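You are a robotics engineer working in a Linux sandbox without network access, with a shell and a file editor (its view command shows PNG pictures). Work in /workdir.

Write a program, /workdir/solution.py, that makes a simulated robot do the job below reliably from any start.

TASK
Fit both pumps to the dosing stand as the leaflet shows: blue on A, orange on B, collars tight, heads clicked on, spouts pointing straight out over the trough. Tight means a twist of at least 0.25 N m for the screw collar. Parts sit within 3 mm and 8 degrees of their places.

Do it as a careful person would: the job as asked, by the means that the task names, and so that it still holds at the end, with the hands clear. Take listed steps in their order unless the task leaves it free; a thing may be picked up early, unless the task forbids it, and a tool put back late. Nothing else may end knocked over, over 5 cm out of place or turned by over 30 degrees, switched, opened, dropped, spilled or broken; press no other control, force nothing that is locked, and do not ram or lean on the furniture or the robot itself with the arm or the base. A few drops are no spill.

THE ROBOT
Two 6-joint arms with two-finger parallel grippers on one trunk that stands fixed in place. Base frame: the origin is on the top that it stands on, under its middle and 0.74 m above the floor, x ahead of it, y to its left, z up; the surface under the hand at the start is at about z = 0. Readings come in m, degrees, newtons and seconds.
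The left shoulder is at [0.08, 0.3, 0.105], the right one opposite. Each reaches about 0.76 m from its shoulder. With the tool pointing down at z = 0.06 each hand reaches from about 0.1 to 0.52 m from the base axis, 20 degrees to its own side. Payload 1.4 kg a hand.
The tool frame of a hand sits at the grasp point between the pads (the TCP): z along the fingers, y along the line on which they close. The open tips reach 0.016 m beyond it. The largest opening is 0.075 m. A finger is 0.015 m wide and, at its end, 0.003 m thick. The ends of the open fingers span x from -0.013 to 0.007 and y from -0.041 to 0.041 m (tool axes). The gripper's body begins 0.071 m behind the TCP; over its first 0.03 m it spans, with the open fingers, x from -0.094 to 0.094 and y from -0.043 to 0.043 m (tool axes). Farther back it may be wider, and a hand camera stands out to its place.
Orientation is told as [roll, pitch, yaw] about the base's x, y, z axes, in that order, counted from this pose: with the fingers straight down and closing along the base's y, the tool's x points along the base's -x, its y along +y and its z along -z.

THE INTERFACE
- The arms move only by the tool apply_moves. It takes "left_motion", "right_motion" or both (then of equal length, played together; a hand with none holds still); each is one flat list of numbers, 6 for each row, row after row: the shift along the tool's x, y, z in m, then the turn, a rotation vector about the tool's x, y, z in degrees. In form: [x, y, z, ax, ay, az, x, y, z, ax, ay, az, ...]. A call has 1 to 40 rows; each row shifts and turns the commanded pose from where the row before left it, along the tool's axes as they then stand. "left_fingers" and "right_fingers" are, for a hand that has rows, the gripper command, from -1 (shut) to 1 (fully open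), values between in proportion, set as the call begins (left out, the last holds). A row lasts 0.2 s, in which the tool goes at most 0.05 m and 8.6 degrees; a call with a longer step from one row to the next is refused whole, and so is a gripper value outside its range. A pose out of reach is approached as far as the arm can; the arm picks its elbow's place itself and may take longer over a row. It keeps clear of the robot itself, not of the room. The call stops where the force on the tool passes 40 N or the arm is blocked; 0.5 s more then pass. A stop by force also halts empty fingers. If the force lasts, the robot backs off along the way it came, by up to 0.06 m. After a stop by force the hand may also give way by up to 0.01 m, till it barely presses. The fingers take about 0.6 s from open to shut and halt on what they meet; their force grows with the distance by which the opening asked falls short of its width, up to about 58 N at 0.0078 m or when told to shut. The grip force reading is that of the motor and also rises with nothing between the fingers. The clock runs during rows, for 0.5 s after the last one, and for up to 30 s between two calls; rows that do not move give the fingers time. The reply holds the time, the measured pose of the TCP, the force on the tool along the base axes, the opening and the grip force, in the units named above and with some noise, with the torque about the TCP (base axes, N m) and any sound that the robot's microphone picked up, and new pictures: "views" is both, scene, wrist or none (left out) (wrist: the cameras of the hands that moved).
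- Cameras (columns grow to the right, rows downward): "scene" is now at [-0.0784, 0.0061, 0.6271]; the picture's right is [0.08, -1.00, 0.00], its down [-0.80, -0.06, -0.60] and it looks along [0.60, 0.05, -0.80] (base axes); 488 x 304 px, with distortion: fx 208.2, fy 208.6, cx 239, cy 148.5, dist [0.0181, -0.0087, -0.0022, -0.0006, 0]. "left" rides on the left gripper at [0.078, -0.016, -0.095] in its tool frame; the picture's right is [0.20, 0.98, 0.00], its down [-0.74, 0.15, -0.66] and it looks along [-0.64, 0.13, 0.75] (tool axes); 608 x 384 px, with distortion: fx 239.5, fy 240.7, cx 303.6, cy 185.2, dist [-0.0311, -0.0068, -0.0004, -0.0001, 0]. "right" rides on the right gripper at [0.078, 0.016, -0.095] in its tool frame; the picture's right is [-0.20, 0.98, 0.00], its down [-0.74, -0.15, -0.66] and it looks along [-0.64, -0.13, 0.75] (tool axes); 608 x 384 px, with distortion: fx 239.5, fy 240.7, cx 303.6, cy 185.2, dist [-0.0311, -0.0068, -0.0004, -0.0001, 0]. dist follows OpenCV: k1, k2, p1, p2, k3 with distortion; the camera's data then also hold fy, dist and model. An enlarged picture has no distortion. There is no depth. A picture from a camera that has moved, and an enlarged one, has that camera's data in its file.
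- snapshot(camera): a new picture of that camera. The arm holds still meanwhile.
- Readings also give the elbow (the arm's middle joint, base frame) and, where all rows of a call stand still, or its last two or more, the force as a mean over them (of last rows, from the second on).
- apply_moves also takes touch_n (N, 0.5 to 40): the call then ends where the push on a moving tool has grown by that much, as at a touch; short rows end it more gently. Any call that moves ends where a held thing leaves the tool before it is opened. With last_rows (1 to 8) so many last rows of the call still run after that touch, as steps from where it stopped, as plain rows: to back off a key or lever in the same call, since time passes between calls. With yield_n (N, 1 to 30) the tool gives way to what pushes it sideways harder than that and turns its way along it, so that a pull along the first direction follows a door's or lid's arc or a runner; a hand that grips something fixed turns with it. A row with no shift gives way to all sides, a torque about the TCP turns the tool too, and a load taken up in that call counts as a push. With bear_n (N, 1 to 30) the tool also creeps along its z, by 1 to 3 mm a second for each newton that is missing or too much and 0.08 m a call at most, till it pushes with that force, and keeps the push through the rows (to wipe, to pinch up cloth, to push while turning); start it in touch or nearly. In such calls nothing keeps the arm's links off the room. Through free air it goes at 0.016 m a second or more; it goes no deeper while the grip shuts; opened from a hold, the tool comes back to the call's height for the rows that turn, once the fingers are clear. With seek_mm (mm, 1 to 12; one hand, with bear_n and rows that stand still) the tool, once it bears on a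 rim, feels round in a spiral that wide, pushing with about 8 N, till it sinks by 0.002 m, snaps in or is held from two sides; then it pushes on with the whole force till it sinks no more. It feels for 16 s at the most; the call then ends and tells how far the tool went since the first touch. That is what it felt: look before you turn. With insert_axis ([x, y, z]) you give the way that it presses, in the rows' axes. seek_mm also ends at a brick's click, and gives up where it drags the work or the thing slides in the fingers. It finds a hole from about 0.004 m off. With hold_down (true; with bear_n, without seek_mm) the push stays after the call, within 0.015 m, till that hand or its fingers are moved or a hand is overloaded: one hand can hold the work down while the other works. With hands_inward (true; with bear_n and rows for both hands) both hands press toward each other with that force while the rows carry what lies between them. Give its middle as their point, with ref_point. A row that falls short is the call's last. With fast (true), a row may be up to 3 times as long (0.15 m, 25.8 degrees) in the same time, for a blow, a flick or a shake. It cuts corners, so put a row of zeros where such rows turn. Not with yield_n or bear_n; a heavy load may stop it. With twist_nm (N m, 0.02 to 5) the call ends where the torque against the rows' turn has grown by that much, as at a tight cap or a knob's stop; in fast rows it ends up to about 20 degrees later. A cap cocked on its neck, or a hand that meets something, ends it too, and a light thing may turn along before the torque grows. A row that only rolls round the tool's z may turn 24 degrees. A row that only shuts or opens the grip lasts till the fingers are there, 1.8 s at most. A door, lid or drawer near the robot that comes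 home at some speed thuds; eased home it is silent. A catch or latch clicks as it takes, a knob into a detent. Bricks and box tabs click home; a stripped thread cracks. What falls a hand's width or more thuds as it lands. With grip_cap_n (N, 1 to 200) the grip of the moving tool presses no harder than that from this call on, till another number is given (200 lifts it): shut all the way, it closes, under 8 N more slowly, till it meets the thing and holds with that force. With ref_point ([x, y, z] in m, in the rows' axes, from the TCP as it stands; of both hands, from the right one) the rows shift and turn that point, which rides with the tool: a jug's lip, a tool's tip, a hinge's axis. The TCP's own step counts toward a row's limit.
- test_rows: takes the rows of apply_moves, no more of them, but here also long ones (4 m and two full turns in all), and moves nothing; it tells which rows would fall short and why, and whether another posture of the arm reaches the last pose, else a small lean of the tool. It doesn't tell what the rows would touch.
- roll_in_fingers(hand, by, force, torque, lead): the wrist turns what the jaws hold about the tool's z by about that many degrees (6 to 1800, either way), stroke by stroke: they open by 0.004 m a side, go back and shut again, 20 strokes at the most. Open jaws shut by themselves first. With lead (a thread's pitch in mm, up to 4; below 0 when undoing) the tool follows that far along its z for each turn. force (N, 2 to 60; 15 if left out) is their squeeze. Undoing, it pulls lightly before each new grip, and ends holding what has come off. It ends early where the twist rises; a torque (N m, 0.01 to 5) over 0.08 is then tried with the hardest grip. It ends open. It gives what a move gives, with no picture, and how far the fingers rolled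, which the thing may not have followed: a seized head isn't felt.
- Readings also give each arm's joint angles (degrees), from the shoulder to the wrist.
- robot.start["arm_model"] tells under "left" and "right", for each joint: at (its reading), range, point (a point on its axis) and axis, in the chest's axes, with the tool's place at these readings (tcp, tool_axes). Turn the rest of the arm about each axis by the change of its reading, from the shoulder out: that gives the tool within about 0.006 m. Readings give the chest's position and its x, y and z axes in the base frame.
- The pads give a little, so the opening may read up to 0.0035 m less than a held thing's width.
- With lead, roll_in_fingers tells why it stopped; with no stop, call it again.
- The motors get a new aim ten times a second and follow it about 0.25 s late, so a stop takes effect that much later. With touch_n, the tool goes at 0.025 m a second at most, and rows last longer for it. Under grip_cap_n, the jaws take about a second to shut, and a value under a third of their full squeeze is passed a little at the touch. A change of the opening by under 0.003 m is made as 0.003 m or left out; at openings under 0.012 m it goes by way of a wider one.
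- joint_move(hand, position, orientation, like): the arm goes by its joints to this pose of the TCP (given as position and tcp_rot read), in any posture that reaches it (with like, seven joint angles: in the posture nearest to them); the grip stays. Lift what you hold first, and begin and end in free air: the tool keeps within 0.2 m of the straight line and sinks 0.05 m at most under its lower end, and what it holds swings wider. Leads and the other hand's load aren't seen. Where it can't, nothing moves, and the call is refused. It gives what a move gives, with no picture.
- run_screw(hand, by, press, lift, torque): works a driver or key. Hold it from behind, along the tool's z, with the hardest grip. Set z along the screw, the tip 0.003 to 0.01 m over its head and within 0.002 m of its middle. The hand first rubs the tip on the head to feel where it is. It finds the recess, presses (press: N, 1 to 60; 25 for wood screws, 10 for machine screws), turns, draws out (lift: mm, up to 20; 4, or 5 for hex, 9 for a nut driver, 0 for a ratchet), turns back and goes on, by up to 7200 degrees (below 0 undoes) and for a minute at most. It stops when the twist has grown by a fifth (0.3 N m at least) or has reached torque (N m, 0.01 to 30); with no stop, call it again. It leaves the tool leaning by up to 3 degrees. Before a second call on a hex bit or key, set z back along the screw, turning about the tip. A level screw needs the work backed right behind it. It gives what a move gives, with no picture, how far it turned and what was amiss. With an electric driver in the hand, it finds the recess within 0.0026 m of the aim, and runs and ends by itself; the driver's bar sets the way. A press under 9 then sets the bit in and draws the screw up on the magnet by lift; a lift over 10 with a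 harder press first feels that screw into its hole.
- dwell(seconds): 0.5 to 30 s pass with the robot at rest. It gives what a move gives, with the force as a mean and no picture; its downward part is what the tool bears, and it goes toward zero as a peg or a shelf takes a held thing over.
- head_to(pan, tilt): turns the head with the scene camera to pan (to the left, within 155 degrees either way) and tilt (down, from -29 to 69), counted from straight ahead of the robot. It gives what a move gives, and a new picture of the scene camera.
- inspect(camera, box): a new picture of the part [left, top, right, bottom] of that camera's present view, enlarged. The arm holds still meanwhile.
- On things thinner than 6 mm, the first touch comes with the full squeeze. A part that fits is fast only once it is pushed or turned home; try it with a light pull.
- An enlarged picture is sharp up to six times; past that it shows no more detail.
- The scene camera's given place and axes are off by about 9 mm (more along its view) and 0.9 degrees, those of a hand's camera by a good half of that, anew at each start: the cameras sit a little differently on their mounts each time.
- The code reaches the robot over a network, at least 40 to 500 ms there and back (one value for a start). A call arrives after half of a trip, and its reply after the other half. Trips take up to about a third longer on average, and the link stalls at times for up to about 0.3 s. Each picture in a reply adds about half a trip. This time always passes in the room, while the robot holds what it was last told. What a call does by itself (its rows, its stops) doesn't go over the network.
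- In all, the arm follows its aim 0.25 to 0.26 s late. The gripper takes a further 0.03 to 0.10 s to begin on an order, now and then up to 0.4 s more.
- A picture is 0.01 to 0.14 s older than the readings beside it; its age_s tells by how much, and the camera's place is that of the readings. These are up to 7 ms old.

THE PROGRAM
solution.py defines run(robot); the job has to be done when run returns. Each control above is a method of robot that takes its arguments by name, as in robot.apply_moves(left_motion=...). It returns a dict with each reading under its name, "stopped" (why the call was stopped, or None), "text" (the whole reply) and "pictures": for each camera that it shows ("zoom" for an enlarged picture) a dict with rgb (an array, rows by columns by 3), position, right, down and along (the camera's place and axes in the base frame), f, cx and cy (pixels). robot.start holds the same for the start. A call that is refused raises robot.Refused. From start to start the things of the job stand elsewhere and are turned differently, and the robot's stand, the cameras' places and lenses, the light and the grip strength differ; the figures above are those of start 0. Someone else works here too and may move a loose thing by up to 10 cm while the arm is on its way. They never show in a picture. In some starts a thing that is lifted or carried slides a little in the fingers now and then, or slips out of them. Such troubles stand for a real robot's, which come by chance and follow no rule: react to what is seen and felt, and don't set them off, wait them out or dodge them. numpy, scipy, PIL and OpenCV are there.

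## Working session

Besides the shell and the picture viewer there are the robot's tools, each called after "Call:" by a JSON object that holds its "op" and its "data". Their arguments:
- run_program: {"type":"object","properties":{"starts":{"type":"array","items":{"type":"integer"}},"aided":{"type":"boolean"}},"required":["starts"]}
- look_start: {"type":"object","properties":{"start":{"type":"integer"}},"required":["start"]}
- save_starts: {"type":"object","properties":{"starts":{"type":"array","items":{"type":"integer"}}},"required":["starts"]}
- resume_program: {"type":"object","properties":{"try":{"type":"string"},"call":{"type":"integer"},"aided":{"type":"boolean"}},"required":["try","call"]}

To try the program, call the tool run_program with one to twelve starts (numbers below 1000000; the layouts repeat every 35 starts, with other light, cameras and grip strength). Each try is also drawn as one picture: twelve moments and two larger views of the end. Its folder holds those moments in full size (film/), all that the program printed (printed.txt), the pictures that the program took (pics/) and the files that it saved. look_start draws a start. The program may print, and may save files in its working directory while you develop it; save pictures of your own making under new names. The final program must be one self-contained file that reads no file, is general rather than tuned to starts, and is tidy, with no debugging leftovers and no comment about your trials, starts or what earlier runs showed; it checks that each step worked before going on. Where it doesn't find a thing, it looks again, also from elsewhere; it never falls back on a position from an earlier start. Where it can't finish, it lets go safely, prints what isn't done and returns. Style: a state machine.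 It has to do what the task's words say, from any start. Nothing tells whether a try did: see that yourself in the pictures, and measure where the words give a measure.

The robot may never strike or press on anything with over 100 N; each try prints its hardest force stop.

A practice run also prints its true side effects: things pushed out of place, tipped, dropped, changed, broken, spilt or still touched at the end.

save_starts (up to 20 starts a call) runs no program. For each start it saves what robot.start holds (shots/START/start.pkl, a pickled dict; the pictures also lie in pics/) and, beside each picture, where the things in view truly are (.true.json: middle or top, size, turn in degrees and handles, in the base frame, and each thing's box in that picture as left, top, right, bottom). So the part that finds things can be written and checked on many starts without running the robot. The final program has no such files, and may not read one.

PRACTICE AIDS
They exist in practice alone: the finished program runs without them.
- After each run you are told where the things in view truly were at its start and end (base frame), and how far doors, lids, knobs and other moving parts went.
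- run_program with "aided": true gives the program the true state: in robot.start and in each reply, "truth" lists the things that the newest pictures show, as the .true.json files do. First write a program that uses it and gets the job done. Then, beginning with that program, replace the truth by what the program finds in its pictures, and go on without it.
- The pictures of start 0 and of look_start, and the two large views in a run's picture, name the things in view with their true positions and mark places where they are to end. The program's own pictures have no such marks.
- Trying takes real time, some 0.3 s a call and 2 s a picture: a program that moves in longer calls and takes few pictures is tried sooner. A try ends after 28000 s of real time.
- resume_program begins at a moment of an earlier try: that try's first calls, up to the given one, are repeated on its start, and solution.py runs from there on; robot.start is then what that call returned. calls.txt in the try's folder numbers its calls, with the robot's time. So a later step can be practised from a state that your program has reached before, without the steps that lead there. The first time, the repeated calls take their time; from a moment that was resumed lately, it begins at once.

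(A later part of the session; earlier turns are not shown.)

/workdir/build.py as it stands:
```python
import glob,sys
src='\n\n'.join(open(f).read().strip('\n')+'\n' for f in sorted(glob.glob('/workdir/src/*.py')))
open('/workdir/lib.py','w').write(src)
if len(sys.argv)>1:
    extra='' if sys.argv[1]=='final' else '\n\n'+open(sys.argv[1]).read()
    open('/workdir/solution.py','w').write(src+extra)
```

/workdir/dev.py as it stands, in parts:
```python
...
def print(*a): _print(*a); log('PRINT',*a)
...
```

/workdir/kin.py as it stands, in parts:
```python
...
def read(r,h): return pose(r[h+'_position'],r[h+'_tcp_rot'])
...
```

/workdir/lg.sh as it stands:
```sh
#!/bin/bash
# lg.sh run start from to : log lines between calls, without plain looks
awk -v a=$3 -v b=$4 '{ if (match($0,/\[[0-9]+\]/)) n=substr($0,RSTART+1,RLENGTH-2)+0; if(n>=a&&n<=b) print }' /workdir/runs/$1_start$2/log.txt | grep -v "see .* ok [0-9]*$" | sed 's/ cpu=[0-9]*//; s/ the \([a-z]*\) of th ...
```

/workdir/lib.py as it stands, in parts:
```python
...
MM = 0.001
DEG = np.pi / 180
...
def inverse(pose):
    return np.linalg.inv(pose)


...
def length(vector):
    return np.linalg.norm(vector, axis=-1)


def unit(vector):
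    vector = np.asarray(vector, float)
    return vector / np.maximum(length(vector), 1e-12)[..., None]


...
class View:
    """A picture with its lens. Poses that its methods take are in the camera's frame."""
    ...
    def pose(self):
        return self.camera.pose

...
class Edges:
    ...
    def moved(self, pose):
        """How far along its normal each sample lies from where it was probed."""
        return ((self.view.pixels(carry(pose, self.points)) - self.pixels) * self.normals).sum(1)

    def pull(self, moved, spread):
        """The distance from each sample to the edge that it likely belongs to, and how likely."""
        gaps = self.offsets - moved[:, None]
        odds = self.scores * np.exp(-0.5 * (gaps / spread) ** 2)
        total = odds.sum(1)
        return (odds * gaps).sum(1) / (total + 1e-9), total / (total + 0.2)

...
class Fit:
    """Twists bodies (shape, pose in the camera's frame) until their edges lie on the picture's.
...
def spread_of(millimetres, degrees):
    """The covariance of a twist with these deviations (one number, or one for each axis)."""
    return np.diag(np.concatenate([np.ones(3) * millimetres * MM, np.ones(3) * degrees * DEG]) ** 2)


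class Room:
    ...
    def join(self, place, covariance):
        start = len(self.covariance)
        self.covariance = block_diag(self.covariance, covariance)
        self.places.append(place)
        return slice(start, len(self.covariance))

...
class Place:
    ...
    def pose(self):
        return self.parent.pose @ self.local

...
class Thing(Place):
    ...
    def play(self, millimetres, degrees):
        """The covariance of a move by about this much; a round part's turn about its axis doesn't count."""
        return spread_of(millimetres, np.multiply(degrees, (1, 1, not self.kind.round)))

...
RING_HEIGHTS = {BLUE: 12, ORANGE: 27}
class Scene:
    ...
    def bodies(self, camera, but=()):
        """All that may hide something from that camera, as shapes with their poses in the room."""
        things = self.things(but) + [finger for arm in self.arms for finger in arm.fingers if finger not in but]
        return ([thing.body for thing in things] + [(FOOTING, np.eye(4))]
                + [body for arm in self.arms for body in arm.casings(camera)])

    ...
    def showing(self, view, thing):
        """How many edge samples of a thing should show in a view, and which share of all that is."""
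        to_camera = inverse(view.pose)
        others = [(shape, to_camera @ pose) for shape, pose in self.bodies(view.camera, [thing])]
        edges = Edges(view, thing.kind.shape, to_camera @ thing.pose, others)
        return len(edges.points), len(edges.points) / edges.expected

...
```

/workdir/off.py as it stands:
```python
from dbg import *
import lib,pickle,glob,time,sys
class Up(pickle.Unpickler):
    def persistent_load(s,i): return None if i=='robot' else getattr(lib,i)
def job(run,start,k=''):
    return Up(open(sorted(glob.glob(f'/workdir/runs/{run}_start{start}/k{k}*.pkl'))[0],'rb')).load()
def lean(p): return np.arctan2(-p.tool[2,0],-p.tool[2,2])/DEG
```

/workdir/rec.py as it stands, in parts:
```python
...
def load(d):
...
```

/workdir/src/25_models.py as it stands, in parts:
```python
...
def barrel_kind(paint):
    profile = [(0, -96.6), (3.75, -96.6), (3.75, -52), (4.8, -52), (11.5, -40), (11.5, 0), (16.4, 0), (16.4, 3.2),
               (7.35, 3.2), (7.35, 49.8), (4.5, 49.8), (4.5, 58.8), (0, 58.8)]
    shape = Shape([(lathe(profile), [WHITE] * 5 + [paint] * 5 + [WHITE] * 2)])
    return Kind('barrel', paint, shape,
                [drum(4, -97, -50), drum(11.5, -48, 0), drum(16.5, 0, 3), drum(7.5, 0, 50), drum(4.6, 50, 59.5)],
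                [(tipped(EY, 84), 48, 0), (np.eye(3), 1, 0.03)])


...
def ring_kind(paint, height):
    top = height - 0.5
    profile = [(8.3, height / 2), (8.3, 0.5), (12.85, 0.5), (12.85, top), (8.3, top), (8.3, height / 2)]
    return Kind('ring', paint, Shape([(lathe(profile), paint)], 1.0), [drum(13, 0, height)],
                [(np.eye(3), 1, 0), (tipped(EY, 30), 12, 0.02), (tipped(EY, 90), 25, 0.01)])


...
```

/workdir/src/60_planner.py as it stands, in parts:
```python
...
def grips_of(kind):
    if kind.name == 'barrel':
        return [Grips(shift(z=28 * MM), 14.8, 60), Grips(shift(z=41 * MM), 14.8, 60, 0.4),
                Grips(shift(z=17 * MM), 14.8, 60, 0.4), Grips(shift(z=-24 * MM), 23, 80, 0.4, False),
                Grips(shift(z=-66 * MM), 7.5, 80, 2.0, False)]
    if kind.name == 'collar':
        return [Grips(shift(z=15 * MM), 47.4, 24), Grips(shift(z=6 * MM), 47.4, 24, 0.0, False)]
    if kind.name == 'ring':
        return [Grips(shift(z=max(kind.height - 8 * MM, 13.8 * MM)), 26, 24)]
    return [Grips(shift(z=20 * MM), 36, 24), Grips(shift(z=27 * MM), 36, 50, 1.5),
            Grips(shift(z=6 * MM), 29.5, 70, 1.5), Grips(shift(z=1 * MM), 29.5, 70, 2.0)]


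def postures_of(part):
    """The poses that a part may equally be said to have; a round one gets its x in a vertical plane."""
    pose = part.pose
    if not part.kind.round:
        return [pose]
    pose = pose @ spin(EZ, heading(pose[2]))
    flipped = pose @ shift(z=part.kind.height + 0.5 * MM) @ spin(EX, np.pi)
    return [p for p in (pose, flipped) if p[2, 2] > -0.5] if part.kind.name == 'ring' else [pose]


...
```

```bash
cd /workdir && cat >> off.py <<'EOF'
import json,re
from PIL import Image
def pic(run,start,n):
    f=glob.glob(f'/workdir/runs/{run}_start{start}/pics/{n:03d}_*.json')[0]
    d=json.load(open(f)); d['rgb']=np.array(Image.open(f[:-4]+'png').convert('RGB')); return d
EOF
cat runs/020_start0/pics/440_zoom.json | head -c 600; echo
cat > x3.py <<'EOF'
from off import *
for s in (0,1,3,9,15,18):
  for f in sorted(glob.glob(f'runs/020_start{s}/k???_choose.pkl'))[1:]:
    k=int(re.findall(r'k(\d+)_',f)[0])
    if s==1 and k>560: continue
    j=Up(open(f,'rb')).load(); sc=j.scene
    if j.part is None or j.part.parent is sc.room or j.arm.tool.pose[2,3]>0.3 or abs(j.arm.tool.pose[1,3])>0.5: continue
    v=View(pic('020',s,k-1),j.arm.camera); C=inverse(v.pose)
    out=[]
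    for t in sc.parts:
        if t is j.step.barrel or t.parent is j.step.barrel:
            if sc.showing(v,t)[0]<40: continue
            P=C@t.pose; sight=inverse(P)[:3,3]-t.kind.anchor; d=np.concatenate([unit(sight)*0.008,np.zeros(3)])
            prior=t.play(0.7,0.5)+spread_of(0.01,0.01)+np.outer(d,d)
            fit=Fit(v,[(t.kind.shape,P)],[(sh,C@p) for sh,p in sc.bodies(v.camera,[t])],prior,[8,5,4,4])
            e=fit.edges[0]; g,o=e.pull(e.moved(fit.poses[0]),1.0)
            u=unit(sight)
            out.append('%s d%.0f %+.1f(%.1f)'%(t.kind.name,length(sight)*1000,-fit.twists[:3]@u*1000,np.sqrt(u@fit.covariance[:3,:3]@u)*1000))
    print(s,k,j.step.paint,'f%.0f'%v.focal[0],'|'.join(out))
EOF
python3 build.py; python3 x3.py
```

```text
cat: runs/020_start0/pics/440_zoom.json: No such file or directory
Traceback (most recent call last):
  File "/workdir/x3.py", line 8, in <module>
    v=View(pic('020',s,k-1),j.arm.camera); C=inverse(v.pose)
           ~~~^^^^^^^^^^^^^
  File "/workdir/off.py", line 11, in pic
    f=glob.glob(f'/workdir/runs/{run}_start{start}/pics/{n:03d}_*.json')[0]
      ~~~~~~~~~~~~~~~~~~~~~~~~~~~~~~~~~~~~~~~~~~~~~~~~~~~~~~~~~~~~~~~~~~^^^
IndexError: list index out of range
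```

```bash
cd /workdir && ls runs/020_start0/pics | wc -l; ls runs/020_start0/pics | grep json | tr '\n' ' ' | head -c 1500; echo; ls runs/020_start0/o*.jpg | wc -l; sed -n 436,444p runs/020_start0/calls.txt | cut -c1-140; du -sh runs; df -h . | tail -1
```

```text
562
000_left.json 000_right.json 000_scene.json 001_scene.json 008_scene.json 009_zoom.json 011_zoom.json 012_zoom.json 013_zoom.json 014_zoom.json 015_zoom.json 017_zoom.json 018_zoom.json 019_zoom.json 021_zoom.json 022_zoom.json 023_scene.json 026_left.json 029_left.json 034_right.json 037_right.json 043_left.json 044_zoom.json 048_zoom.json 056_zoom.json 059_zoom.json 060_left.json 063_zoom.json 064_zoom.json 067_zoom.json 080_scene.json 084_scene.json 085_zoom.json 086_zoom.json 087_zoom.json 088_scene.json 089_zoom.json 093_zoom.json 094_left.json 096_zoom.json 097_zoom.json 102_zoom.json 111_scene.json 115_scene.json 116_zoom.json 117_zoom.json 118_zoom.json 119_scene.json 120_zoom.json 122_zoom.json 123_left.json 126_zoom.json 127_zoom.json 130_zoom.json 138_zoom.json 139_zoom.json 145_right.json 146_zoom.json 149_zoom.json 155_zoom.json 157_zoom.json 159_right.json 163_zoom.json 164_zoom.json 166_zoom.json 175_zoom.json 176_zoom.json 179_right.json 180_zoom.json 185_zoom.json 190_zoom.json 192_scene.json 194_scene.json 195_zoom.json 196_zoom.json 197_zoom.json 198_scene.json 199_zoom.json 201_zoom.json 202_right.json 204_zoom.json 205_zoom.json 212_zoom.json 213_zoom.json 221_zoom.json 222_zoom.json 227_zoom.json 228_zoom.json 235_zoom.json 236_zoom.json 238_zoom.json 240_zoom.json 246_zoom.json 248_zoom.json 253_zoom.json 256_zoom.json 261_zoom.json 263_zoom.json 268_zoom.json 270_zoom.json 274_zoom.json 277_zoom.json 282_zoom.json 284_zoom.json 289_zoom.json 291_zoom.j
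264
436 870.9 s apply_moves
437 873.2 s apply_moves
438 874.2 s apply_moves
439 875.5 s apply_moves
440 877.1 s apply_moves
441 877.3 s inspect
442 878.0 s inspect
443 879.8 s apply_moves
444 888.6 s apply_moves
7.5G	runs
/dev/vda        252G  8.9G   73G  11% /
```

```bash
cd /workdir && python3 - <<'EOF'
s=open('off.py').read()
s=s.replace("""    f=glob.glob(f'/workdir/runs/{run}_start{start}/pics/{n:03d}_*.json')[0]
""","""    d=f'/workdir/runs/{run}_start{start}/'
    calls=[int(l.split()[0]) for l in open(d+'calls.txt') if l.split()[-1] in('inspect','snapshot','head_to')]
    fs=sorted(glob.glob(d+'pics/*[a-z].json'),key=lambda f:int(f.split('/')[-1].split('_')[0])); fs=[f for f in fs if 'true' not in f and '/000_' not in f]
    assert len(fs)==len(calls),(len(fs),len(calls)); f=fs[calls.index(n)]
""")
open('off.py','w').write(s)
EOF
sed -i 's/for s in (0,1,3,9,15,18)/for s in (0,3,9,15,18)/' x3.py; python3 x3.py; du -sh runs/020_start1
```

```text
0 115 0 f340 barrel d96 +0.2(0.4)
0 148 1 f411 barrel d114 +0.5(0.3)
0 198 0 f702 collar d155 +0.2(0.2)
0 285 0 f650 barrel d131 -0.3(0.7)|collar d143 +0.1(0.2)
0 321 1 f574 barrel d128 -0.5(0.6)|collar d133 +0.3(0.2)
0 416 1 f622 collar d137 +0.6(0.2)
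0 442 0 f782 collar d172 +0.0(0.2)|ring d162 -0.2(0.4)
0 602 1 f544 barrel d126 -1.0(0.7)|collar d134 +0.4(0.2)|ring d126 -0.9(0.2)
0 685 0 f544 collar d234 -0.1(0.9)|head d167 -0.2(0.3)
0 759 1 f486 collar d205 +1.8(0.4)|ring d189 -1.8(0.8)|head d148 -0.2(0.3)
3 58 0 f491 barrel d122 -0.7(0.2)
3 111 1 f451 barrel d130 -0.5(0.2)
3 148 0 f640 barrel d143 -0.2(0.6)|collar d152 +0.9(0.2)
3 230 0 f648 collar d143 -0.2(0.2)
3 271 1 f698 collar d157 +0.6(0.2)
3 394 1 f664 collar d147 -0.3(0.2)
3 446 0 f730 collar d170 +0.1(0.2)|ring d160 -0.9(0.4)
3 480 1 f580 barrel d146 -2.3(0.7)|collar d160 +0.5(0.2)|ring d146 -0.3(0.3)
3 549 0 f467 collar d201 +1.1(0.4)|ring d188 -3.0(0.7)|head d156 -0.2(0.4)
3 609 1 f544 collar d202 -0.3(0.6)|ring d186 -1.5(0.8)|head d145 -0.6(0.4)
9 56 0 f488 barrel d131 -0.8(0.2)
9 94 1 f475 barrel d127 -0.2(0.2)
9 123 0 f697 barrel d153 -2.5(0.9)|collar d160 +0.2(0.2)
9 213 0 f731 barrel d146 -0.4(0.9)|collar d157 -0.3(0.2)
9 253 1 f685 barrel d151 -2.6(0.8)|collar d159 +0.7(0.2)
9 339 1 f703 barrel d141 -1.8(0.7)|collar d153 +0.4(0.2)
9 372 0 f808 collar d180 +0.8(0.2)|ring d170 -0.7(0.4)
9 403 1 f635 barrel d161 -2.1(0.8)|collar d176 +0.1(0.2)|ring d161 +0.2(0.3)
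9 454 0 f469 collar d208 +0.8(0.4)|ring d197 -1.9(0.7)|head d167 -0.0(0.4)
9 513 1 f538 collar d204 +0.3(0.4)|ring d187 -1.5(0.5)|head d155 -0.2(0.3)
15 62 0 f440 barrel d113 +0.0(0.2)
15 101 1 f469 barrel d134 -1.7(0.2)
15 132 0 f725 collar d163 +0.1(0.2)
15 247 0 f705 collar d153 +0.1(0.2)
15 293 1 f702 collar d156 +0.4(0.2)
15 383 1 f725 collar d154 +0.5(0.2)
15 415 0 f776 collar d175 +1.0(0.2)|ring d165 -1.7(0.4)
15 516 1 f538 barrel d131 -0.7(0.7)|collar d138 -0.5(0.2)|ring d130 -1.7(0.2)
15 570 0 f552 collar d207 +0.4(0.4)|ring d194 -1.8(0.6)|head d147 +0.0(0.2)
15 641 1 f361 barrel d124 +2.8(1.3)|collar d125 -1.1(0.4)|ring d124 -1.7(0.3)|head d140 -0.5(0.4)
18 63 0 f492 barrel d127 -0.4(0.2)
18 98 1 f474 barrel d137 +0.1(0.2)
18 133 0 f675 collar d157 +0.4(0.2)
18 253 0 f565 barrel d122 -0.2(0.7)|collar d130 -0.2(0.2)
18 298 1 f646 barrel d143 -2.0(0.6)|collar d149 -0.2(0.2)
18 396 1 f754 barrel d146 -1.8(0.8)|collar d160 +1.1(0.2)
18 428 0 f800 collar d179 -0.7(0.2)|ring d167 -1.0(0.4)
18 463 1 f612 barrel d139 -1.1(0.7)|collar d152 -0.3(0.2)|ring d139 -1.0(0.2)
18 514 0 f588 collar d200 -0.6(0.4)|ring d188 -2.2(0.5)|head d144 -0.1(0.3)
18 612 1 f561 collar d202 +0.9(0.4)|ring d186 -2.0(0.6)|head d163 -0.3(0.4)
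1.5G	runs/020_start1
```

```bash
cd /workdir && rm -rf runs/020_start1/pics runs/020_start1/o1???.jpg runs/020_start1/o[2-9]???.jpg runs/020_start1/o?????.jpg; rm -f v/a.png; python3 - <<'EOF'
from off import *
ims=[]
for s,n in ((0,461),(15,430),(0,427),(9,384)):
    try: ims.append(pic('020',s,n)['rgb'])
    except Exception as e: print(s,n,e)
while len(ims)<4: ims.append(ims[0]*0)
Image.fromarray(np.vstack([np.hstack(ims[:2]),np.hstack(ims[2:])])).save('v/a.png')
EOF
sed -n 1,60p src/20_mesh.py; cat dims.py
```

```text
# ---------------------------------------------------------------- shapes

BLUE, ORANGE, BLACK, WHITE, GREY, UNSEEN = range(6)

# For each paint, the mix of log red, green and blue that sets it off from what lies around it.
CONTRAST = np.array([[-1.8, 0, 1.8], [3.2, -3.2, 0], [-0.9, -0.9, 0], [0, 1.0, 2.4],
                     [-2.6, 0, 2.6], [0, 0, 0]], np.float32)


def circle(radius, z, count=40):
    angles = np.arange(count) * 2 * np.pi / count
    return np.stack([radius * np.cos(angles), radius * np.sin(angles), np.full(count, z)], 1)


def lathe(profile, at=(0, 0, 0)):
    """The rings of a turned part; the profile (radius, height in mm) runs up its outside."""
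    return np.array([circle(radius, z) for radius, z in profile]) + at


def slab(half_x, half_y, corner, profile, at=(0, 0, 0)):
    """The rings of a closed block; the profile gives inset and height in mm."""
    angles = np.linspace(0, np.pi / 2, 6) if corner else np.array([np.pi / 4])
    rings = []
    for inset, z in profile:
        radius = max(corner - inset, 0.05 if corner else 0.0)
        rings.append([(sx * (half_x - inset - radius) + radius * np.cos(angle + k * np.pi / 2),
                       sy * (half_y - inset - radius) + radius * np.sin(angle + k * np.pi / 2), z)
                      for k, (sx, sy) in enumerate([(1, 1), (-1, 1), (-1, -1), (1, -1)])
                      for angle in angles])
    return capped(np.array(rings)) + at


def pipe(path):
    """The rings of a round pipe along a path of (x, z, radius) in mm."""
    centres = np.array([(x, 0.0, z) for x, z, _ in path])
    steps = unit(np.diff(centres, axis=0))
    ways = unit(np.vstack([steps[:1], steps[:-1] + steps[1:], steps[-1:]]))
    return capped(np.array([centre + circle(stop[2], 0, 20) @ [np.cross(EY, way), EY, way]
                            for centre, way, stop in zip(centres, ways, path)]))


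def capped(rings):
    ends = [np.tile(ring.mean(0), (1, len(ring), 1)) for ring in (rings[0], rings[-1])]
    return np.concatenate([ends[0], rings, ends[1]])


class Shape:
    """A mesh made of stacks of rings, with sample points along all its edges."""

    def __init__(self, lofts, spacing=1.5, counts=None):
        edges, triangles = [], []
        for rings, paint in lofts:
            rings = np.asarray(rings, float) * MM
            ahead = np.roll(rings, -1, 1)
            normal = unit(np.cross(ahead[1:] - rings[:-1], rings[1:] - ahead[:-1]))
            coat = np.broadcast_to(np.reshape(paint, (-1, 1, 1)), normal.shape[:2] + (1,))
            edges.append(np.concatenate([rings[1:-1], ahead[1:-1], normal[:-1], normal[1:],
                                         coat[:-1], coat[1:]], 2).reshape(-1, 14))
            edges.append(np.concatenate([rings[:-1], rings[1:], np.roll(normal, 1, 1), normal,
                                         coat, coat], 2).reshape(-1, 14))
from dbg import *
def dimstep(fits,models,sig=3.0):
    """fits: (Fit, place, [model key per track]); models: key -> (builder, dims dict, free names, shape)"""
    names=[]
    for k,m in models.items():
        for n in m[2]:
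            if not any(m[1] is d and n==nn for d,nn in names): names.append((m[1],n))
    dP={}
    for k,(b,d,free,sh) in models.items():
        for i,(dd,n) in enumerate(names):
            if dd is d: dP[k,i]=(b({**d,n:d[n]+0.01},sh.counts).points-sh.points)/0.01
    H=np.eye(len(names))/sig**2; g=np.zeros(len(names)); ss=[]
    for f,place,keys in fits:
        sc=np.linalg.solve(f.root,f.values); mv=f.moved(place,sc); here=np.concatenate(mv)
        gaps,odds=(np.concatenate(c) for c in zip(*[e.pull(m,1.3) for e,m in zip(f.edges,mv)]))
        A=np.array([np.concatenate(f.moved(place,sc+1e-3*e))-here for e in np.eye(len(sc))])*1e3
        B=[]
        for i in range(len(names)):
            row=[]
            for e,k,P,m in zip(f.edges,keys,f.poses,mv):
                if (k,i) in dP: row.append((((e.view.pixels(carry(P,e.points+dP[k,i][e.index]*0.01))-e.pixels)*e.normals).sum(1)-m)/0.01)
                else: row.append(np.zeros(len(m)))
            B.append(np.concatenate(row))
        B=np.array(B); w=odds*0.3
        AA=np.linalg.inv((A*w)@A.T+np.eye(len(sc))); BA=(B*w)@A.T
        H+=(B*w)@B.T-BA@AA@BA.T; g+=(B*w)@gaps-BA@AA@((A*w)@gaps-sc); ss.append(np.sqrt((odds*gaps**2).sum()/odds.sum()))
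    dx=np.linalg.solve(H,g); sd=np.sqrt(np.diag(np.linalg.inv(H)))
    for (d,n),x in zip(names,dx): d[n]+=1.3*x
    return ' '.join('%s=%.2f%s'%(n,d[n],'?' if s>0.3 else '') for (d,n),s in zip(names,sd))+' rms %.2f'%np.mean(ss)
STARTS=[0,1,2,3,4,5,9,10,13,15,17,18]

class PFit:
    """Adjusts some numbers until the edges of bodies lie on the edges in the pictures.

    tracks: (view, shape, bodies in the camera's frame that may hide it), one for each body seen.
    place: takes the numbers, gives each track's pose in its camera's frame.
    prior: the spread of each number around zero, or their covariance.
    """

    def __init__(self, tracks, place, prior, reaches=(10, 4), start=None):
        prior = np.asarray(prior, float)
        self.root = np.diag(prior) if prior.ndim == 1 else np.linalg.cholesky(prior)
        scaled = np.zeros(len(prior)) if start is None else np.linalg.solve(self.root, start)
        identity = np.eye(len(prior))
        for reach in reaches:
            poses = place(self.root @ scaled)
            self.edges = []
            for k, (view, shape, others) in enumerate(tracks):
                mates = [(track[1], pose) for j, (track, pose) in enumerate(zip(tracks, poses))
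                         if j != k and track[0] is view]
                self.edges.append(Edges(view, shape, poses[k], list(others) + mates))
                self.edges[-1].probe(reach)
            # Samples of one body err together, so many of them count as a few.
            worth = np.concatenate([np.full(len(e.points), 1 / (0.5 + len(e.points) / 150)) for e in self.edges])
            for count, spread in enumerate(np.geomspace(reach / 2, max(reach / 6, 1.0), 9)):
                moved = self.moved(place, scaled)
                pulls = [e.pull(m, spread) for e, m in zip(self.edges, moved)]
                gaps, odds = (np.concatenate(column) for column in zip(*pulls))
                if count % 3 == 0:
                    here = np.concatenate(moved)
                    slopes = np.array([np.concatenate(self.moved(place, scaled + 1e-3 * e)) - here
                                       for e in identity]) * 1e3
                weighted = slopes * (odds * worth / max(spread / 2, 1.0))
                information = weighted @ slopes.T + identity
                scaled = scaled + np.linalg.solve(information, weighted @ gaps - scaled)
        self.values = self.root @ scaled
        self.strain = length(scaled)
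        self.covariance = self.root @ inverse(information) @ self.root.T
        self.poses = place(self.values)
        self.hits = [pull[1] > 0.25 for pull in pulls]
        self.support = [hit.mean() if len(hit) else 0.0 for hit in self.hits]

    def moved(self, place, scaled):
        return [e.moved(pose) for e, pose in zip(self.edges, place(self.root @ scaled))]
```

View /workdir/v/a.png

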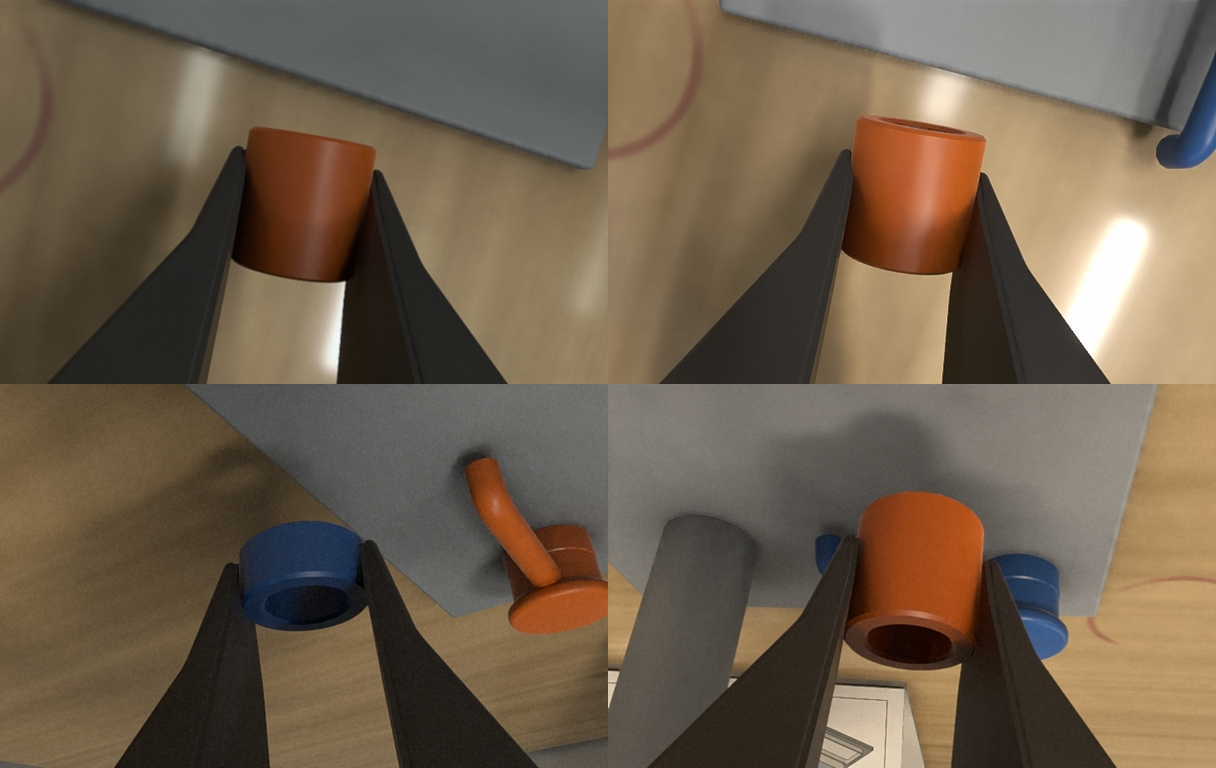

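```bash
cd /workdir && sed -n 60,115p src/20_mesh.py; grep -n "height" src/35_finder.py src/60_planner.py | head; python3 - <<'EOF'
s=open('src/25_models.py').read()
s=s.replace("""    top = height - 0.5
    profile = [(8.3, height / 2), (8.3, 0.5), (12.85, 0.5), (12.85, top), (8.3, top), (8.3, height / 2)]
""","""    profile = [(8.3, height / 2), (8.3, 0), (12.2, 0), (12.97, 0.8), (12.97, height - 0.8), (12.2, height),
               (8.3, height), (8.3, height / 2)]
""").replace("(7.35, 3.2), (7.35, 49.8)","(7.44, 3.2), (7.44, 49.8)")
open('src/25_models.py','w').write(s)
s=open('src/60_planner.py').read()
s=s.replace("part.kind.height + 0.5 * MM","part.kind.height").replace("kind.height - 8 * MM","kind.height - 8.5 * MM")
open('src/60_planner.py','w').write(s)
s=open('x3.py').read()
s=s.replace("    v=View(","""    for p in (0,1): sc.rings[p].kind=ring_kind(p,RING_HEIGHTS[p]); sc.barrels[p].kind=barrel_kind(p)
    v=View(""").replace("    print(s,k,j.step.paint,'f%.0f'%v.focal[0],'|'.join(out))","").replace("            out.append(","            R.setdefault((t.name,j.step.name),[]).append(-fit.twists[:3]@u*1000); (")
s=s.replace("for s in","R={}\nfor s in",1)+"\nfor k in sorted(R): print(k,len(R[k]),'%.1f +- %.1f'%(np.mean(R[k]),np.std(R[k])))\n"
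open('x3.py','w').write(s)
EOF
python3 build.py; python3 x3.py
```

```text
                                         coat, coat], 2).reshape(-1, 14))
            for corners in ((rings[:-1], ahead[:-1], ahead[1:]), (rings[:-1], ahead[1:], rings[1:])):
                triangles.append(np.stack(corners, 2).reshape(-1, 3, 3))
        triangles = np.concatenate(triangles)
        facing = np.cross(triangles[:, 1] - triangles[:, 0], triangles[:, 2] - triangles[:, 0])
        solid = length(facing) > 1e-10
        self.triangles, self.facing = triangles[solid], facing[solid]
        corners = self.triangles.reshape(-1, 3)
        self.corners = np.unique(corners.round(6), axis=0)
        self.middle = (corners.min(0) + corners.max(0)) / 2
        self.radius = length(corners - self.middle).max()

        edges = np.concatenate(edges)
        spans = length(edges[:, 3:6] - edges[:, :3])
        if counts is None:
            counts = np.where(spans > 1e-4, np.maximum(np.round(spans / (spacing * MM)), 1), 0).astype(int)
        self.counts = counts
        shares = np.concatenate([(np.arange(count) + 0.5) / count for count in counts if count])
        edges = np.repeat(edges, counts, 0)
        self.points = edges[:, :3] + (edges[:, 3:6] - edges[:, :3]) * shares[:, None]
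        self.tangents = (edges[:, 3:6] - edges[:, :3]) / np.repeat(counts, counts)[:, None]
        self.normals = edges[:, 6:12].reshape(-1, 2, 3)
        self.paints = edges[:, 12:].astype(int)
        self.sharp = (self.normals[:, 0] * self.normals[:, 1]).sum(1) < np.cos(50 * DEG)

    def edges_from(self, eye):
        """The samples on outlines and creases: index, whether on an outline, and paint."""
        front = np.einsum('nij,nj->ni', self.normals, eye - self.points) > 0
        outline = front[:, 0] != front[:, 1]
        paint = np.where(front[:, 0], self.paints[:, 0], self.paints[:, 1])
        index = np.flatnonzero((outline | (front.all(1) & self.sharp)) & (paint != UNSEEN))
        return index, outline[index], paint[index]


class Block:
    """A box with rounded upright edges (sizes in mm), for distances; a cylinder is one."""

    def __init__(self, half_x, half_y, corner, low, high, at=(0, 0, 0), rotation=np.eye(3)):
        self.pose = frame(rotation, np.multiply(at, MM)) @ shift(z=(low + high) / 2 * MM)
        self.half = np.array([half_x - corner, half_y - corner, (high - low) / 2]) * MM
        self.corner = corner * MM
        self.radius = np.hypot(length(self.half[:2]) + self.corner, self.half[2])

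    def distance(self, pose, points):
        """From each point to this block on a body with that pose; below zero inside."""
        out = np.abs(carry(inverse(pose @ self.pose), points)) - self.half
        side = corner_distance(out[..., 0], out[..., 1]) - self.corner
        return corner_distance(side, out[..., 2])


def corner_distance(a, b):
    return np.hypot(np.maximum(a, 0), np.maximum(b, 0)) + np.minimum(np.maximum(a, b), 0)


def drum(radius, low, high, at=(0, 0, 0), rotation=np.eye(3)):
    return Block(radius, radius, radius, low, high, at, rotation)
src/35_finder.py:55:        rows, columns = np.mgrid[0:view.height:4, 0:view.width:4]
src/35_finder.py:57:        size = (view.width, view.height)
src/35_finder.py:117:            height = BOARD_TOP / 2 - ((kind.shape.corners - kind.anchor) @ rest.T)[:, 2].min()
src/35_finder.py:118:            spot = self.view.ground(pixel, height)
src/35_finder.py:134:        """Fits a part that lies about so; its height stays close to the one at which it rests."""
src/60_planner.py:32:        return [Grips(shift(z=max(kind.height - 8 * MM, 13.8 * MM)), 26, 24)]
src/60_planner.py:43:    flipped = pose @ shift(z=part.kind.height + 0.5 * MM) @ spin(EX, np.pi)
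src/60_planner.py:110:        ways = np.array([shift(z=height) @ tools for height in np.linspace(0, step.entry + 10 * MM, 4)])
src/60_planner.py:211:            ways = np.array([shift(z=height) @ seat @ grips.tools for height in (0, 10 * MM, 30 * MM, 55 * MM)])
('blue barrel', 'barrel') 5 -0.2 +- 0.4
('blue barrel', 'collar') 2 1.5 +- 0.1
('blue head', 'head') 5 -0.1 +- 0.1
('blue ring', 'head') 4 -1.3 +- 0.4
('blue ring', 'ring') 5 -0.3 +- 0.4
('collar', 'collar') 20 0.3 +- 0.4
('collar', 'head') 10 0.3 +- 0.8
('collar', 'ring') 10 0.2 +- 0.5
('orange barrel', 'barrel') 5 0.2 +- 0.4
('orange barrel', 'collar') 5 0.0 +- 0.5
('orange barrel', 'ring') 5 -0.3 +- 0.6
('orange head', 'head') 5 -0.4 +- 0.1
('orange ring', 'head') 5 -0.4 +- 0.5
('orange ring', 'ring') 5 -0.1 +- 0.4
```

```bash
cd /workdir && ./lg.sh 020 0 40 115 130 | grep -v "see .* ok [0-9]* collar"; for s in 1 3 9 15 18; do grep -A14 FIT_BARREL runs/020_start$s/log.txt | grep "felt miss" | sed 's/  */ /g; s/\[ /[/g' | awk 'NR%3==2' | cut -c1-120; done
```

```text
[42] t=105 CARRY blue barrel ps [-124.7 319.4 -56.8 -36.4 -77.8 -35.5] w 13.8 F [1.3 -0.6 -2. ]
[45] t=114 FIT_BARREL blue barrel ps [-2.5 -1. 104.2 0. 0.3 -1.2] w 13.8 F [1.2 0.5 3. ]
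 [50] felt miss [-1.2 1.2 1.7] ps [-1.3 -1.2 59.7 -0.1 0. 0.1] w 13.8 F [1.2 0.2 1.4]
 [57] settle x6 tol 1.0 [1. 0.7 0.3] F [1.8 -1. -0.1]
 [58] felt miss [0. -2.8 15.9] ps [4.1 0.4 41.4 1.1 -2.8 -0. ] w 13.8 F [-0.5 2.5 5. ]
PRINT Setback with blue barrel: it sticks in the neck
[58] t=130 RECOVER blue barrel ps [4.1 0.4 41.4 1.1 -2.8 -0. ] w 13.8 F [-0.5 2.5 5. ]
 [60] felt miss [-0. 0.6 -0.3] ps [3.4 0.1 66.6 1. -2.7 -0.1] w 13.8 F [0.9 0.2 -4.3]
 [61] felt miss [0.2 -0.4 -1.1] ps [3.6 -0.1 90.5 0.8 -2.4 -0.1] w 13.8 F [-0.4 1.4 -4.4]
 [62] felt miss [-0.2 0.4 -1.4] ps [3.2 -0.4 114.1 0.8 -2.3 -0.1] w 13.8 F [-0.6 2.1 -3.3]
[62] t=136 REVIEW blue barrel ps [3.2 -0.4 114.1 0.8 -2.3 -0.1] w 13.8 F [-0.6 2.1 -3.3]
 [71] see left f296 ok 1 blue barrel[-2.3 -0.3 0.4 -0.9 5.1]
[71] t=147 CARRY blue barrel ps [-537.2 -19.9 68. -85.3 6.7 128.1] w 13.8 F [-0.4 -4.8 -4.8]
[75] t=162 FIT_BARREL blue barrel ps [2. 2.4 107.4 0.1 -0.3 0.5] w 13.8 F [1.2 -1.4 2.1]
 [78] see scene f959 ok 4 blue barrel[-0.9 0.5 -0.2 0.3 -0.2]
 [81] felt miss [0.8 -0.1 0.7] ps [0. 0.8 58.7 -0.1 0. 0.3] w 13.8 F [-1.9 0.1 2.7]
 [85] felt miss [1.9 -0.9 15. ] ps [2.3 1.9 40.4 -0.1 -3.2 0.9] w 13.8 F [-0.1 2.6 5.1]
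PRINT Setback with blue barrel: it sticks in the neck
[85] t=174 RECOVER blue barrel ps [2.3 1.9 40.4 -0.1 -3.2 0.9] w 13.8 F [-0.1 2.6 5.1]
 [87] felt miss [-1. -1. 0.3] ps [2.3 1.5 63.5 0.1 -2.8 1. ] w 13.8 F [0.5 -0.5 -2.9]
 [88] felt miss [-0.7 -0.8 0.1] ps [2.7 1.3 88.6 0. -3. 0.6] w 13.8 F [-0.6 -0.1 -5. ]
 [89] felt miss [-1. -1.1 0.3] ps [3.1 0.8 113.8 0. -3.1 0.6] w 13.8 F [-0.4 -1.1 -2.6]
[89] t=181 REVIEW blue barrel ps [3.1 0.8 113.8 0. -3.1 0.6] w 13.8 F [-0.4 -1.1 -2.6]
 [98] see left f296 ok 1 blue barrel[-1.9 -1.7 0. -3.1 3.2]
[98] t=193 CARRY blue barrel ps [-537.4 -19.9 70.3 -79. -16.9 98.4] w 13.8 F [-0.6 -2.7 -2.5]
[101] t=205 FIT_BARREL blue barrel ps [0.9 1.3 106.4 -0. 0.5 -0.2] w 13.8 F [0.1 0.9 2.6]
 [104] see scene f955 ok 6 blue barrel[1. -0.4 -0.3 -0.1 -0.4]
 [106] felt miss [0. 0.1 0.4] ps [0. 0.2 58.5 0.4 -0.4 -0.2] w 13.8 F [0.2 -0.2 1.3]
 [109] felt miss [-0.3 -0.2 0.4] ps [0.2 -0.4 25.4 -0.1 -0.1 -0.3] w 13.8 F [-0.1 1.3 0.7]
 [110] felt miss [-0.1 -0.1 0.9] ps [0.2 -0.1 1.9 -0.1 -0.1 0. ] w 13.8 F [0.6 1.1 1.5]
[110] t=217 RELEASE blue barrel ps [0.2 -0.1 1.9 -0.1 -0.1 0. ] w 13.8 F [0.6 1.1 1.5]
[115] t=221 CHOOSE blue barrel ps [0.3 -0.1 0.5 -0.2 -0.1 -0. ] w 25.0 F [1. -2.6 -2.6]
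[115] t=221 APPROACH orange barrel w 74.9 F [0.3 -0.5 -0.4]
 plan right cost 0.5 at [0. 0. 28.] lean 80
 [88] felt miss [-0.1 0.1 2.8] part-seat [0.3 -0.1 27.9 -0. -1. 0.2] w 14.0 F [1.3 -0.1 -0.8]
 [121] felt miss [1.2 -0.1 0.8] part-seat [0.2 1.3 25.8 0. -0.2 -0.2] w 14.0 F [-1.2 0.2 0.5]
 [52] felt miss [-0.4 0.7 -0.3] part-seat [-0.6 -0.5 24.7 -0. -0.1 0.1] w 14.2 F [0.9 -1.2 1.4]
 [105] felt miss [0.2 0.1 -2.1] part-seat [0. 0.2 22.9 -0.1 -0.2 -0.2] w 14.0 F [0. -0.3 1.4]
 [50] felt miss [-2. -0.3 -0.4] part-seat [-0.8 -1.9 24.5 -0. 0.1 -0.4] w 13.9 F [0.6 0.7 2.6]
 [88] felt miss [0.4 0. 0.1] part-seat [0.2 0.4 25.1 0.1 -0.1 -0.1] w 14.0 F [-1.1 0.9 2.4]
 [56] felt miss [-1.9 -1.1 1.3] part-seat [-0.4 2. 26.3 -0.3 -0.1 0.1] w 14.0 F [1. 0.6 2.1]
 [95] felt miss [-0.7 -0.7 1.8] part-seat [-0.4 0.7 26.8 -0.3 -0.1 0.1] w 14.2 F [0.5 -0.1 1.8]
 [57] felt miss [-0.7 0.5 0.7] part-seat [0.5 0.7 25.6 0.5 0.4 0. ] w 14.0 F [0.6 -0.6 1.8]
 [92] felt miss [0.1 -1.1 -0.8] part-seat [-1.1 0.5 24.2 0.4 -0. -0. ] w 14.0 F [0.4 1.3 2.4]
```

```bash
cd /workdir && cat > mv.py <<'EOF'
from off import *
def moves(run,s):
    f=open(f'/workdir/runs/{run}_start{s}/moves.pkl','rb'); L=[]
    try:
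        while 1: L.append(pickle.load(f))
    except EOFError: return L
if __name__=='__main__':
  for a,n,q0,t,c,q1 in moves(sys.argv[1],sys.argv[2]):
    if int(sys.argv[3])<=n<=int(sys.argv[4]): print(a[0],n,len(t),'step',(t[-1]-q0)/DEG,'lead',(c[-1]-t[-1])/DEG,'err',(q1-t[-1])/DEG)
  print(t[-1]/DEG)
EOF
python3 mv.py 020 0 443 513 | sed 's/  */ /g'
```

```text
r 445 41 step [-140.49 -7.42 2.91 9.08 0.61 0.64] lead [-0.09 -0.6 0.86 0.2 0.09 0.21] err [ 0.06 -0.29 0.2 -0. 0.19 0.19]
l 446 20 step [-42.06 28.96 10.82 -2.49 -28.16 59.72] lead [-0.6 0.67 0.23 -0.24 -0.41 0.1 ] err [ 0.37 -0.94 1.72 -0.68 -0.04 0.3 ]
l 449 3 step [-2.19 10.76 -9.69 7.71 4.27 4.17] lead [-0.79 0.87 -0.75 0.08 0.18 -0.05] err [ 0.28 -0.96 1.56 -0.93 -0.04 -0.04]
l 450 1 step [-0.27 0.91 -1.45 0.81 -0.02 -0. ] lead [-0.93 1.07 -0.95 0.28 -0.1 -0.36] err [ 0.03 -0.4 0.96 -0.5 -0.04 -0.08]
l 451 1 step [-0.03 0.4 -0.96 0.49 0.04 0.08] lead [-0.58 1.27 -1.15 0.48 0.2 -0.03] err [ 0.14 -0.39 0.94 -0.5 0.06 0.03]
l 452 1 step [-0.14 0.39 -0.94 0.5 -0.06 -0.03] lead [-0.95 1.47 -1.35 0.68 -0.39 -0.36] err [ 0.12 -0.3 0.95 -0.39 -0.06 -0.08]
l 453 1 step [-0.12 0.3 -0.95 0.39 0.06 0.08] lead [-1.01 1.62 -1.55 0.87 0.17 -0.04] err [ 0.06 -0.1 0.75 -0.12 0.08 0.03]
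l 454 1 step [-0.06 0.1 -0.75 0.12 -0.08 -0.03] lead [-1.04 1.67 -1.75 0.93 -0.36 -0.37] err [ 0.03 -0.09 0.67 -0.11 -0.18 -0. ]
l 455 2 step [ 0.33 1.67 3.05 -5. 0.34 -0.35] lead [-0.21 1.71 0.03 -0.04 0.13 -0.68] err [ 0.45 0.02 1.06 0.14 -0.37 -0.41]
l 456 1 step [-0.44 -0.03 -1.02 -0.18 0.35 0.4 ] lead [-1.05 0.57 -1.95 -0.11 0.31 -0.06] err [-0.01 -0.07 0.04 0.15 -0.05 -0.09]
l 458 1 step [-0.09 1.64 -2.13 2.54 1.21 0.79] lead [-1.04 1.7 -1.97 0.99 0.34 -0.02] err [ 0.06 -0.14 0.31 -0.1 -0.11 -0.01]
l 460 6 step [-0.78 -2. -7.67 9.32 -0.37 0.75] lead [-1.08 -0.56 -2.13 1.04 -0.27 -0.01] err [-0.03 -0.85 0.04 0.06 0.17 -0.14]
l 462 35 step [-79.58 -50.53 27.7 -60.7 21.19 -64.58] lead [-1.06 1.78 -0.17 -0.19 0.39 -0.48] err [-1.38 1.24 -0.26 0.05 1.58 0.39]
l 465 1 step [ 0.96 -1.24 1.35 -0.87 -0.78 0.48] lead [-0.41 -0.36 -0.03 -0.21 -0.36 0.06] err [-0.73 -0.02 -0.19 0.3 0.51 0.38]
l 466 1 step [ 0.73 0.02 0.19 -0.31 -0.51 -0.38] lead [-0.21 0.61 0.06 -0.36 -0.56 -0.68] err [-0.53 0.09 0.08 -0.01 0.43 0.1 ]
l 467 1 step [ 0.53 -0.09 -0.07 0.01 -0.43 -0.1 ] lead [-0.01 -0.35 -2.15 0.33 -0.76 -0.73] err [-0.46 0.02 -1.59 0.41 0.42 -0.05]
l 471 35 step [123.71 9.9 -16.66 43.32 1.37 -0.79] lead [ 0.19 1.58 -1.95 1.01 0.19 -0.7 ] err [ 1.35 0.32 -0.55 0.78 0.02 -1.16]
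l 478 37 step [-124.19 -11.73 24.28 -48.87 -2.28 1.47] lead [-0.86 1.41 0.02 -0.36 0.18 -0.13] err [-0.7 1.06 -0.36 0.34 0.71 0.35]
l 481 1 step [ 0.43 -2.59 3.89 -4.34 -0.36 -0.23] lead [-0.01 -0.36 0.2 -0.53 -0.96 -0.5 ] err [-0.18 0.09 -0.08 0.27 0.26 0.23]
l 484 1 step [ 0.38 0.07 -0.34 0.57 -0.11 0.07] lead [ 0.08 1.21 -1.75 0.81 -1.09 -0.31] err [-0.23 0.77 -1.01 0.44 -0.05 0.37]
l 485 1 step [ 0.23 -0.77 1.01 -0.44 0.06 -0.37] lead [ 0.2 -0.41 0.24 -0.66 -0.02 -0.62] err [ 0.01 0.04 -0.34 -0.08 0.46 0.36]
l 486 1 step [-0.01 -0.04 0.34 0.08 -0.45 -0.36] lead [-0.23 0.29 0.41 0.61 -1.06 -0.8 ] err [-0.23 0.04 0.21 0.11 -0.12 0.07]
l 487 1 step [ 0.23 -0.04 -0.21 -0.11 0.13 -0.07] lead [ 0.19 0.29 -1.55 -0.62 -0.22 -0.83] err [-0.09 0.1 -0.99 -0.26 0.64 0.01]
l 491 35 step [123.73 10.97 -19.16 46.05 0.2 -1.48] lead [ 0.24 1.01 -1.35 0.55 -0.42 -0.83] err [ 1.63 0. -0.32 0.45 -0.36 -1.38]
l 498 38 step [-124.98 -11.47 24.23 -48.79 -1.06 2.6 ] lead [-0.66 1.01 0.31 -0.49 -0.24 -0.49] err [-0.74 1.07 -0.62 0.5 0.76 -0.07]
l 501 1 step [ 0.97 -1.21 1.93 -1.69 -1.68 -0.41] lead [ 0.04 -0.43 0.51 -0.69 -1. -0.63] err [-0.3 0.39 -0.13 0.14 0.2 0.09]
l 504 1 step [ 0.71 -0.86 0.95 -0.93 -0.73 -0.44] lead [ 0.19 -0.62 0.58 -0.76 -1.1 -0.68] err [-0.44 0.05 -0.17 0.05 0.67 0.29]
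l 505 1 step [ 0.4 -0.09 2.35 -2.19 -0.64 -0.27] lead [ 0.39 -0.64 0.66 -0.78 -1.3 -0.82] err [-0.13 -0.13 0.17 -0.14 0.08 -0.02]
l 506 1 step [ 0.12 0.13 -0.18 0.15 -0.07 0.02] lead [ 0.46 0.81 -1.19 0.35 -1.34 -0.64] err [ 0.07 0.54 -0.58 0.29 -0.18 0.01]
l 507 1 step [-0.07 -0.54 0.57 -0.29 0.18 -0. ] lead [-0.46 -0.58 0.58 -0.71 -0.44 -0.64] err [-0.45 -0.01 0.11 -0.23 0.35 -0.02]
l 508 1 step [ 0.44 0.01 -0.11 0.23 -0.35 0.02] lead [ 0.42 0.02 -0.99 0.21 -1.25 -0.64] err [ 0.09 0.1 -0.85 0.47 -0.18 -0.1 ]
l 509 1 step [-0.09 -0.1 0.85 -0.47 0.18 0.1 ] lead [-0.26 -0.58 0.52 -0.6 -0.61 -0.46] err [-0.29 0.03 -0.23 0.14 0.04 0.07]
l 510 1 step [ 0.28 -0.03 0.23 -0.14 -0.04 -0.07] lead [ 0.38 0.01 0.64 -0.67 -1.16 -0.81] err [ 0.12 0.02 0.35 -0.33 -0.28 -0.11]
l 511 1 step [-0.12 -0.02 -0.35 0.33 0.29 0.11] lead [-0.12 0.01 -0.79 0.01 -0.63 -0.49] err [-0.1 0.06 -0.21 0.04 -0.19 -0.1 ]
l 512 1 step [ 0.1 -0.06 0.21 -0.04 0.19 0.1 ] lead [ 0.32 -0.59 0.46 -0.26 -0.54 -0.44] err [ 0.12 -0.02 -0.19 0.06 0.23 0.09]
[-71.31 -7.35 93.52 72.94 -0.43 0.89]
```

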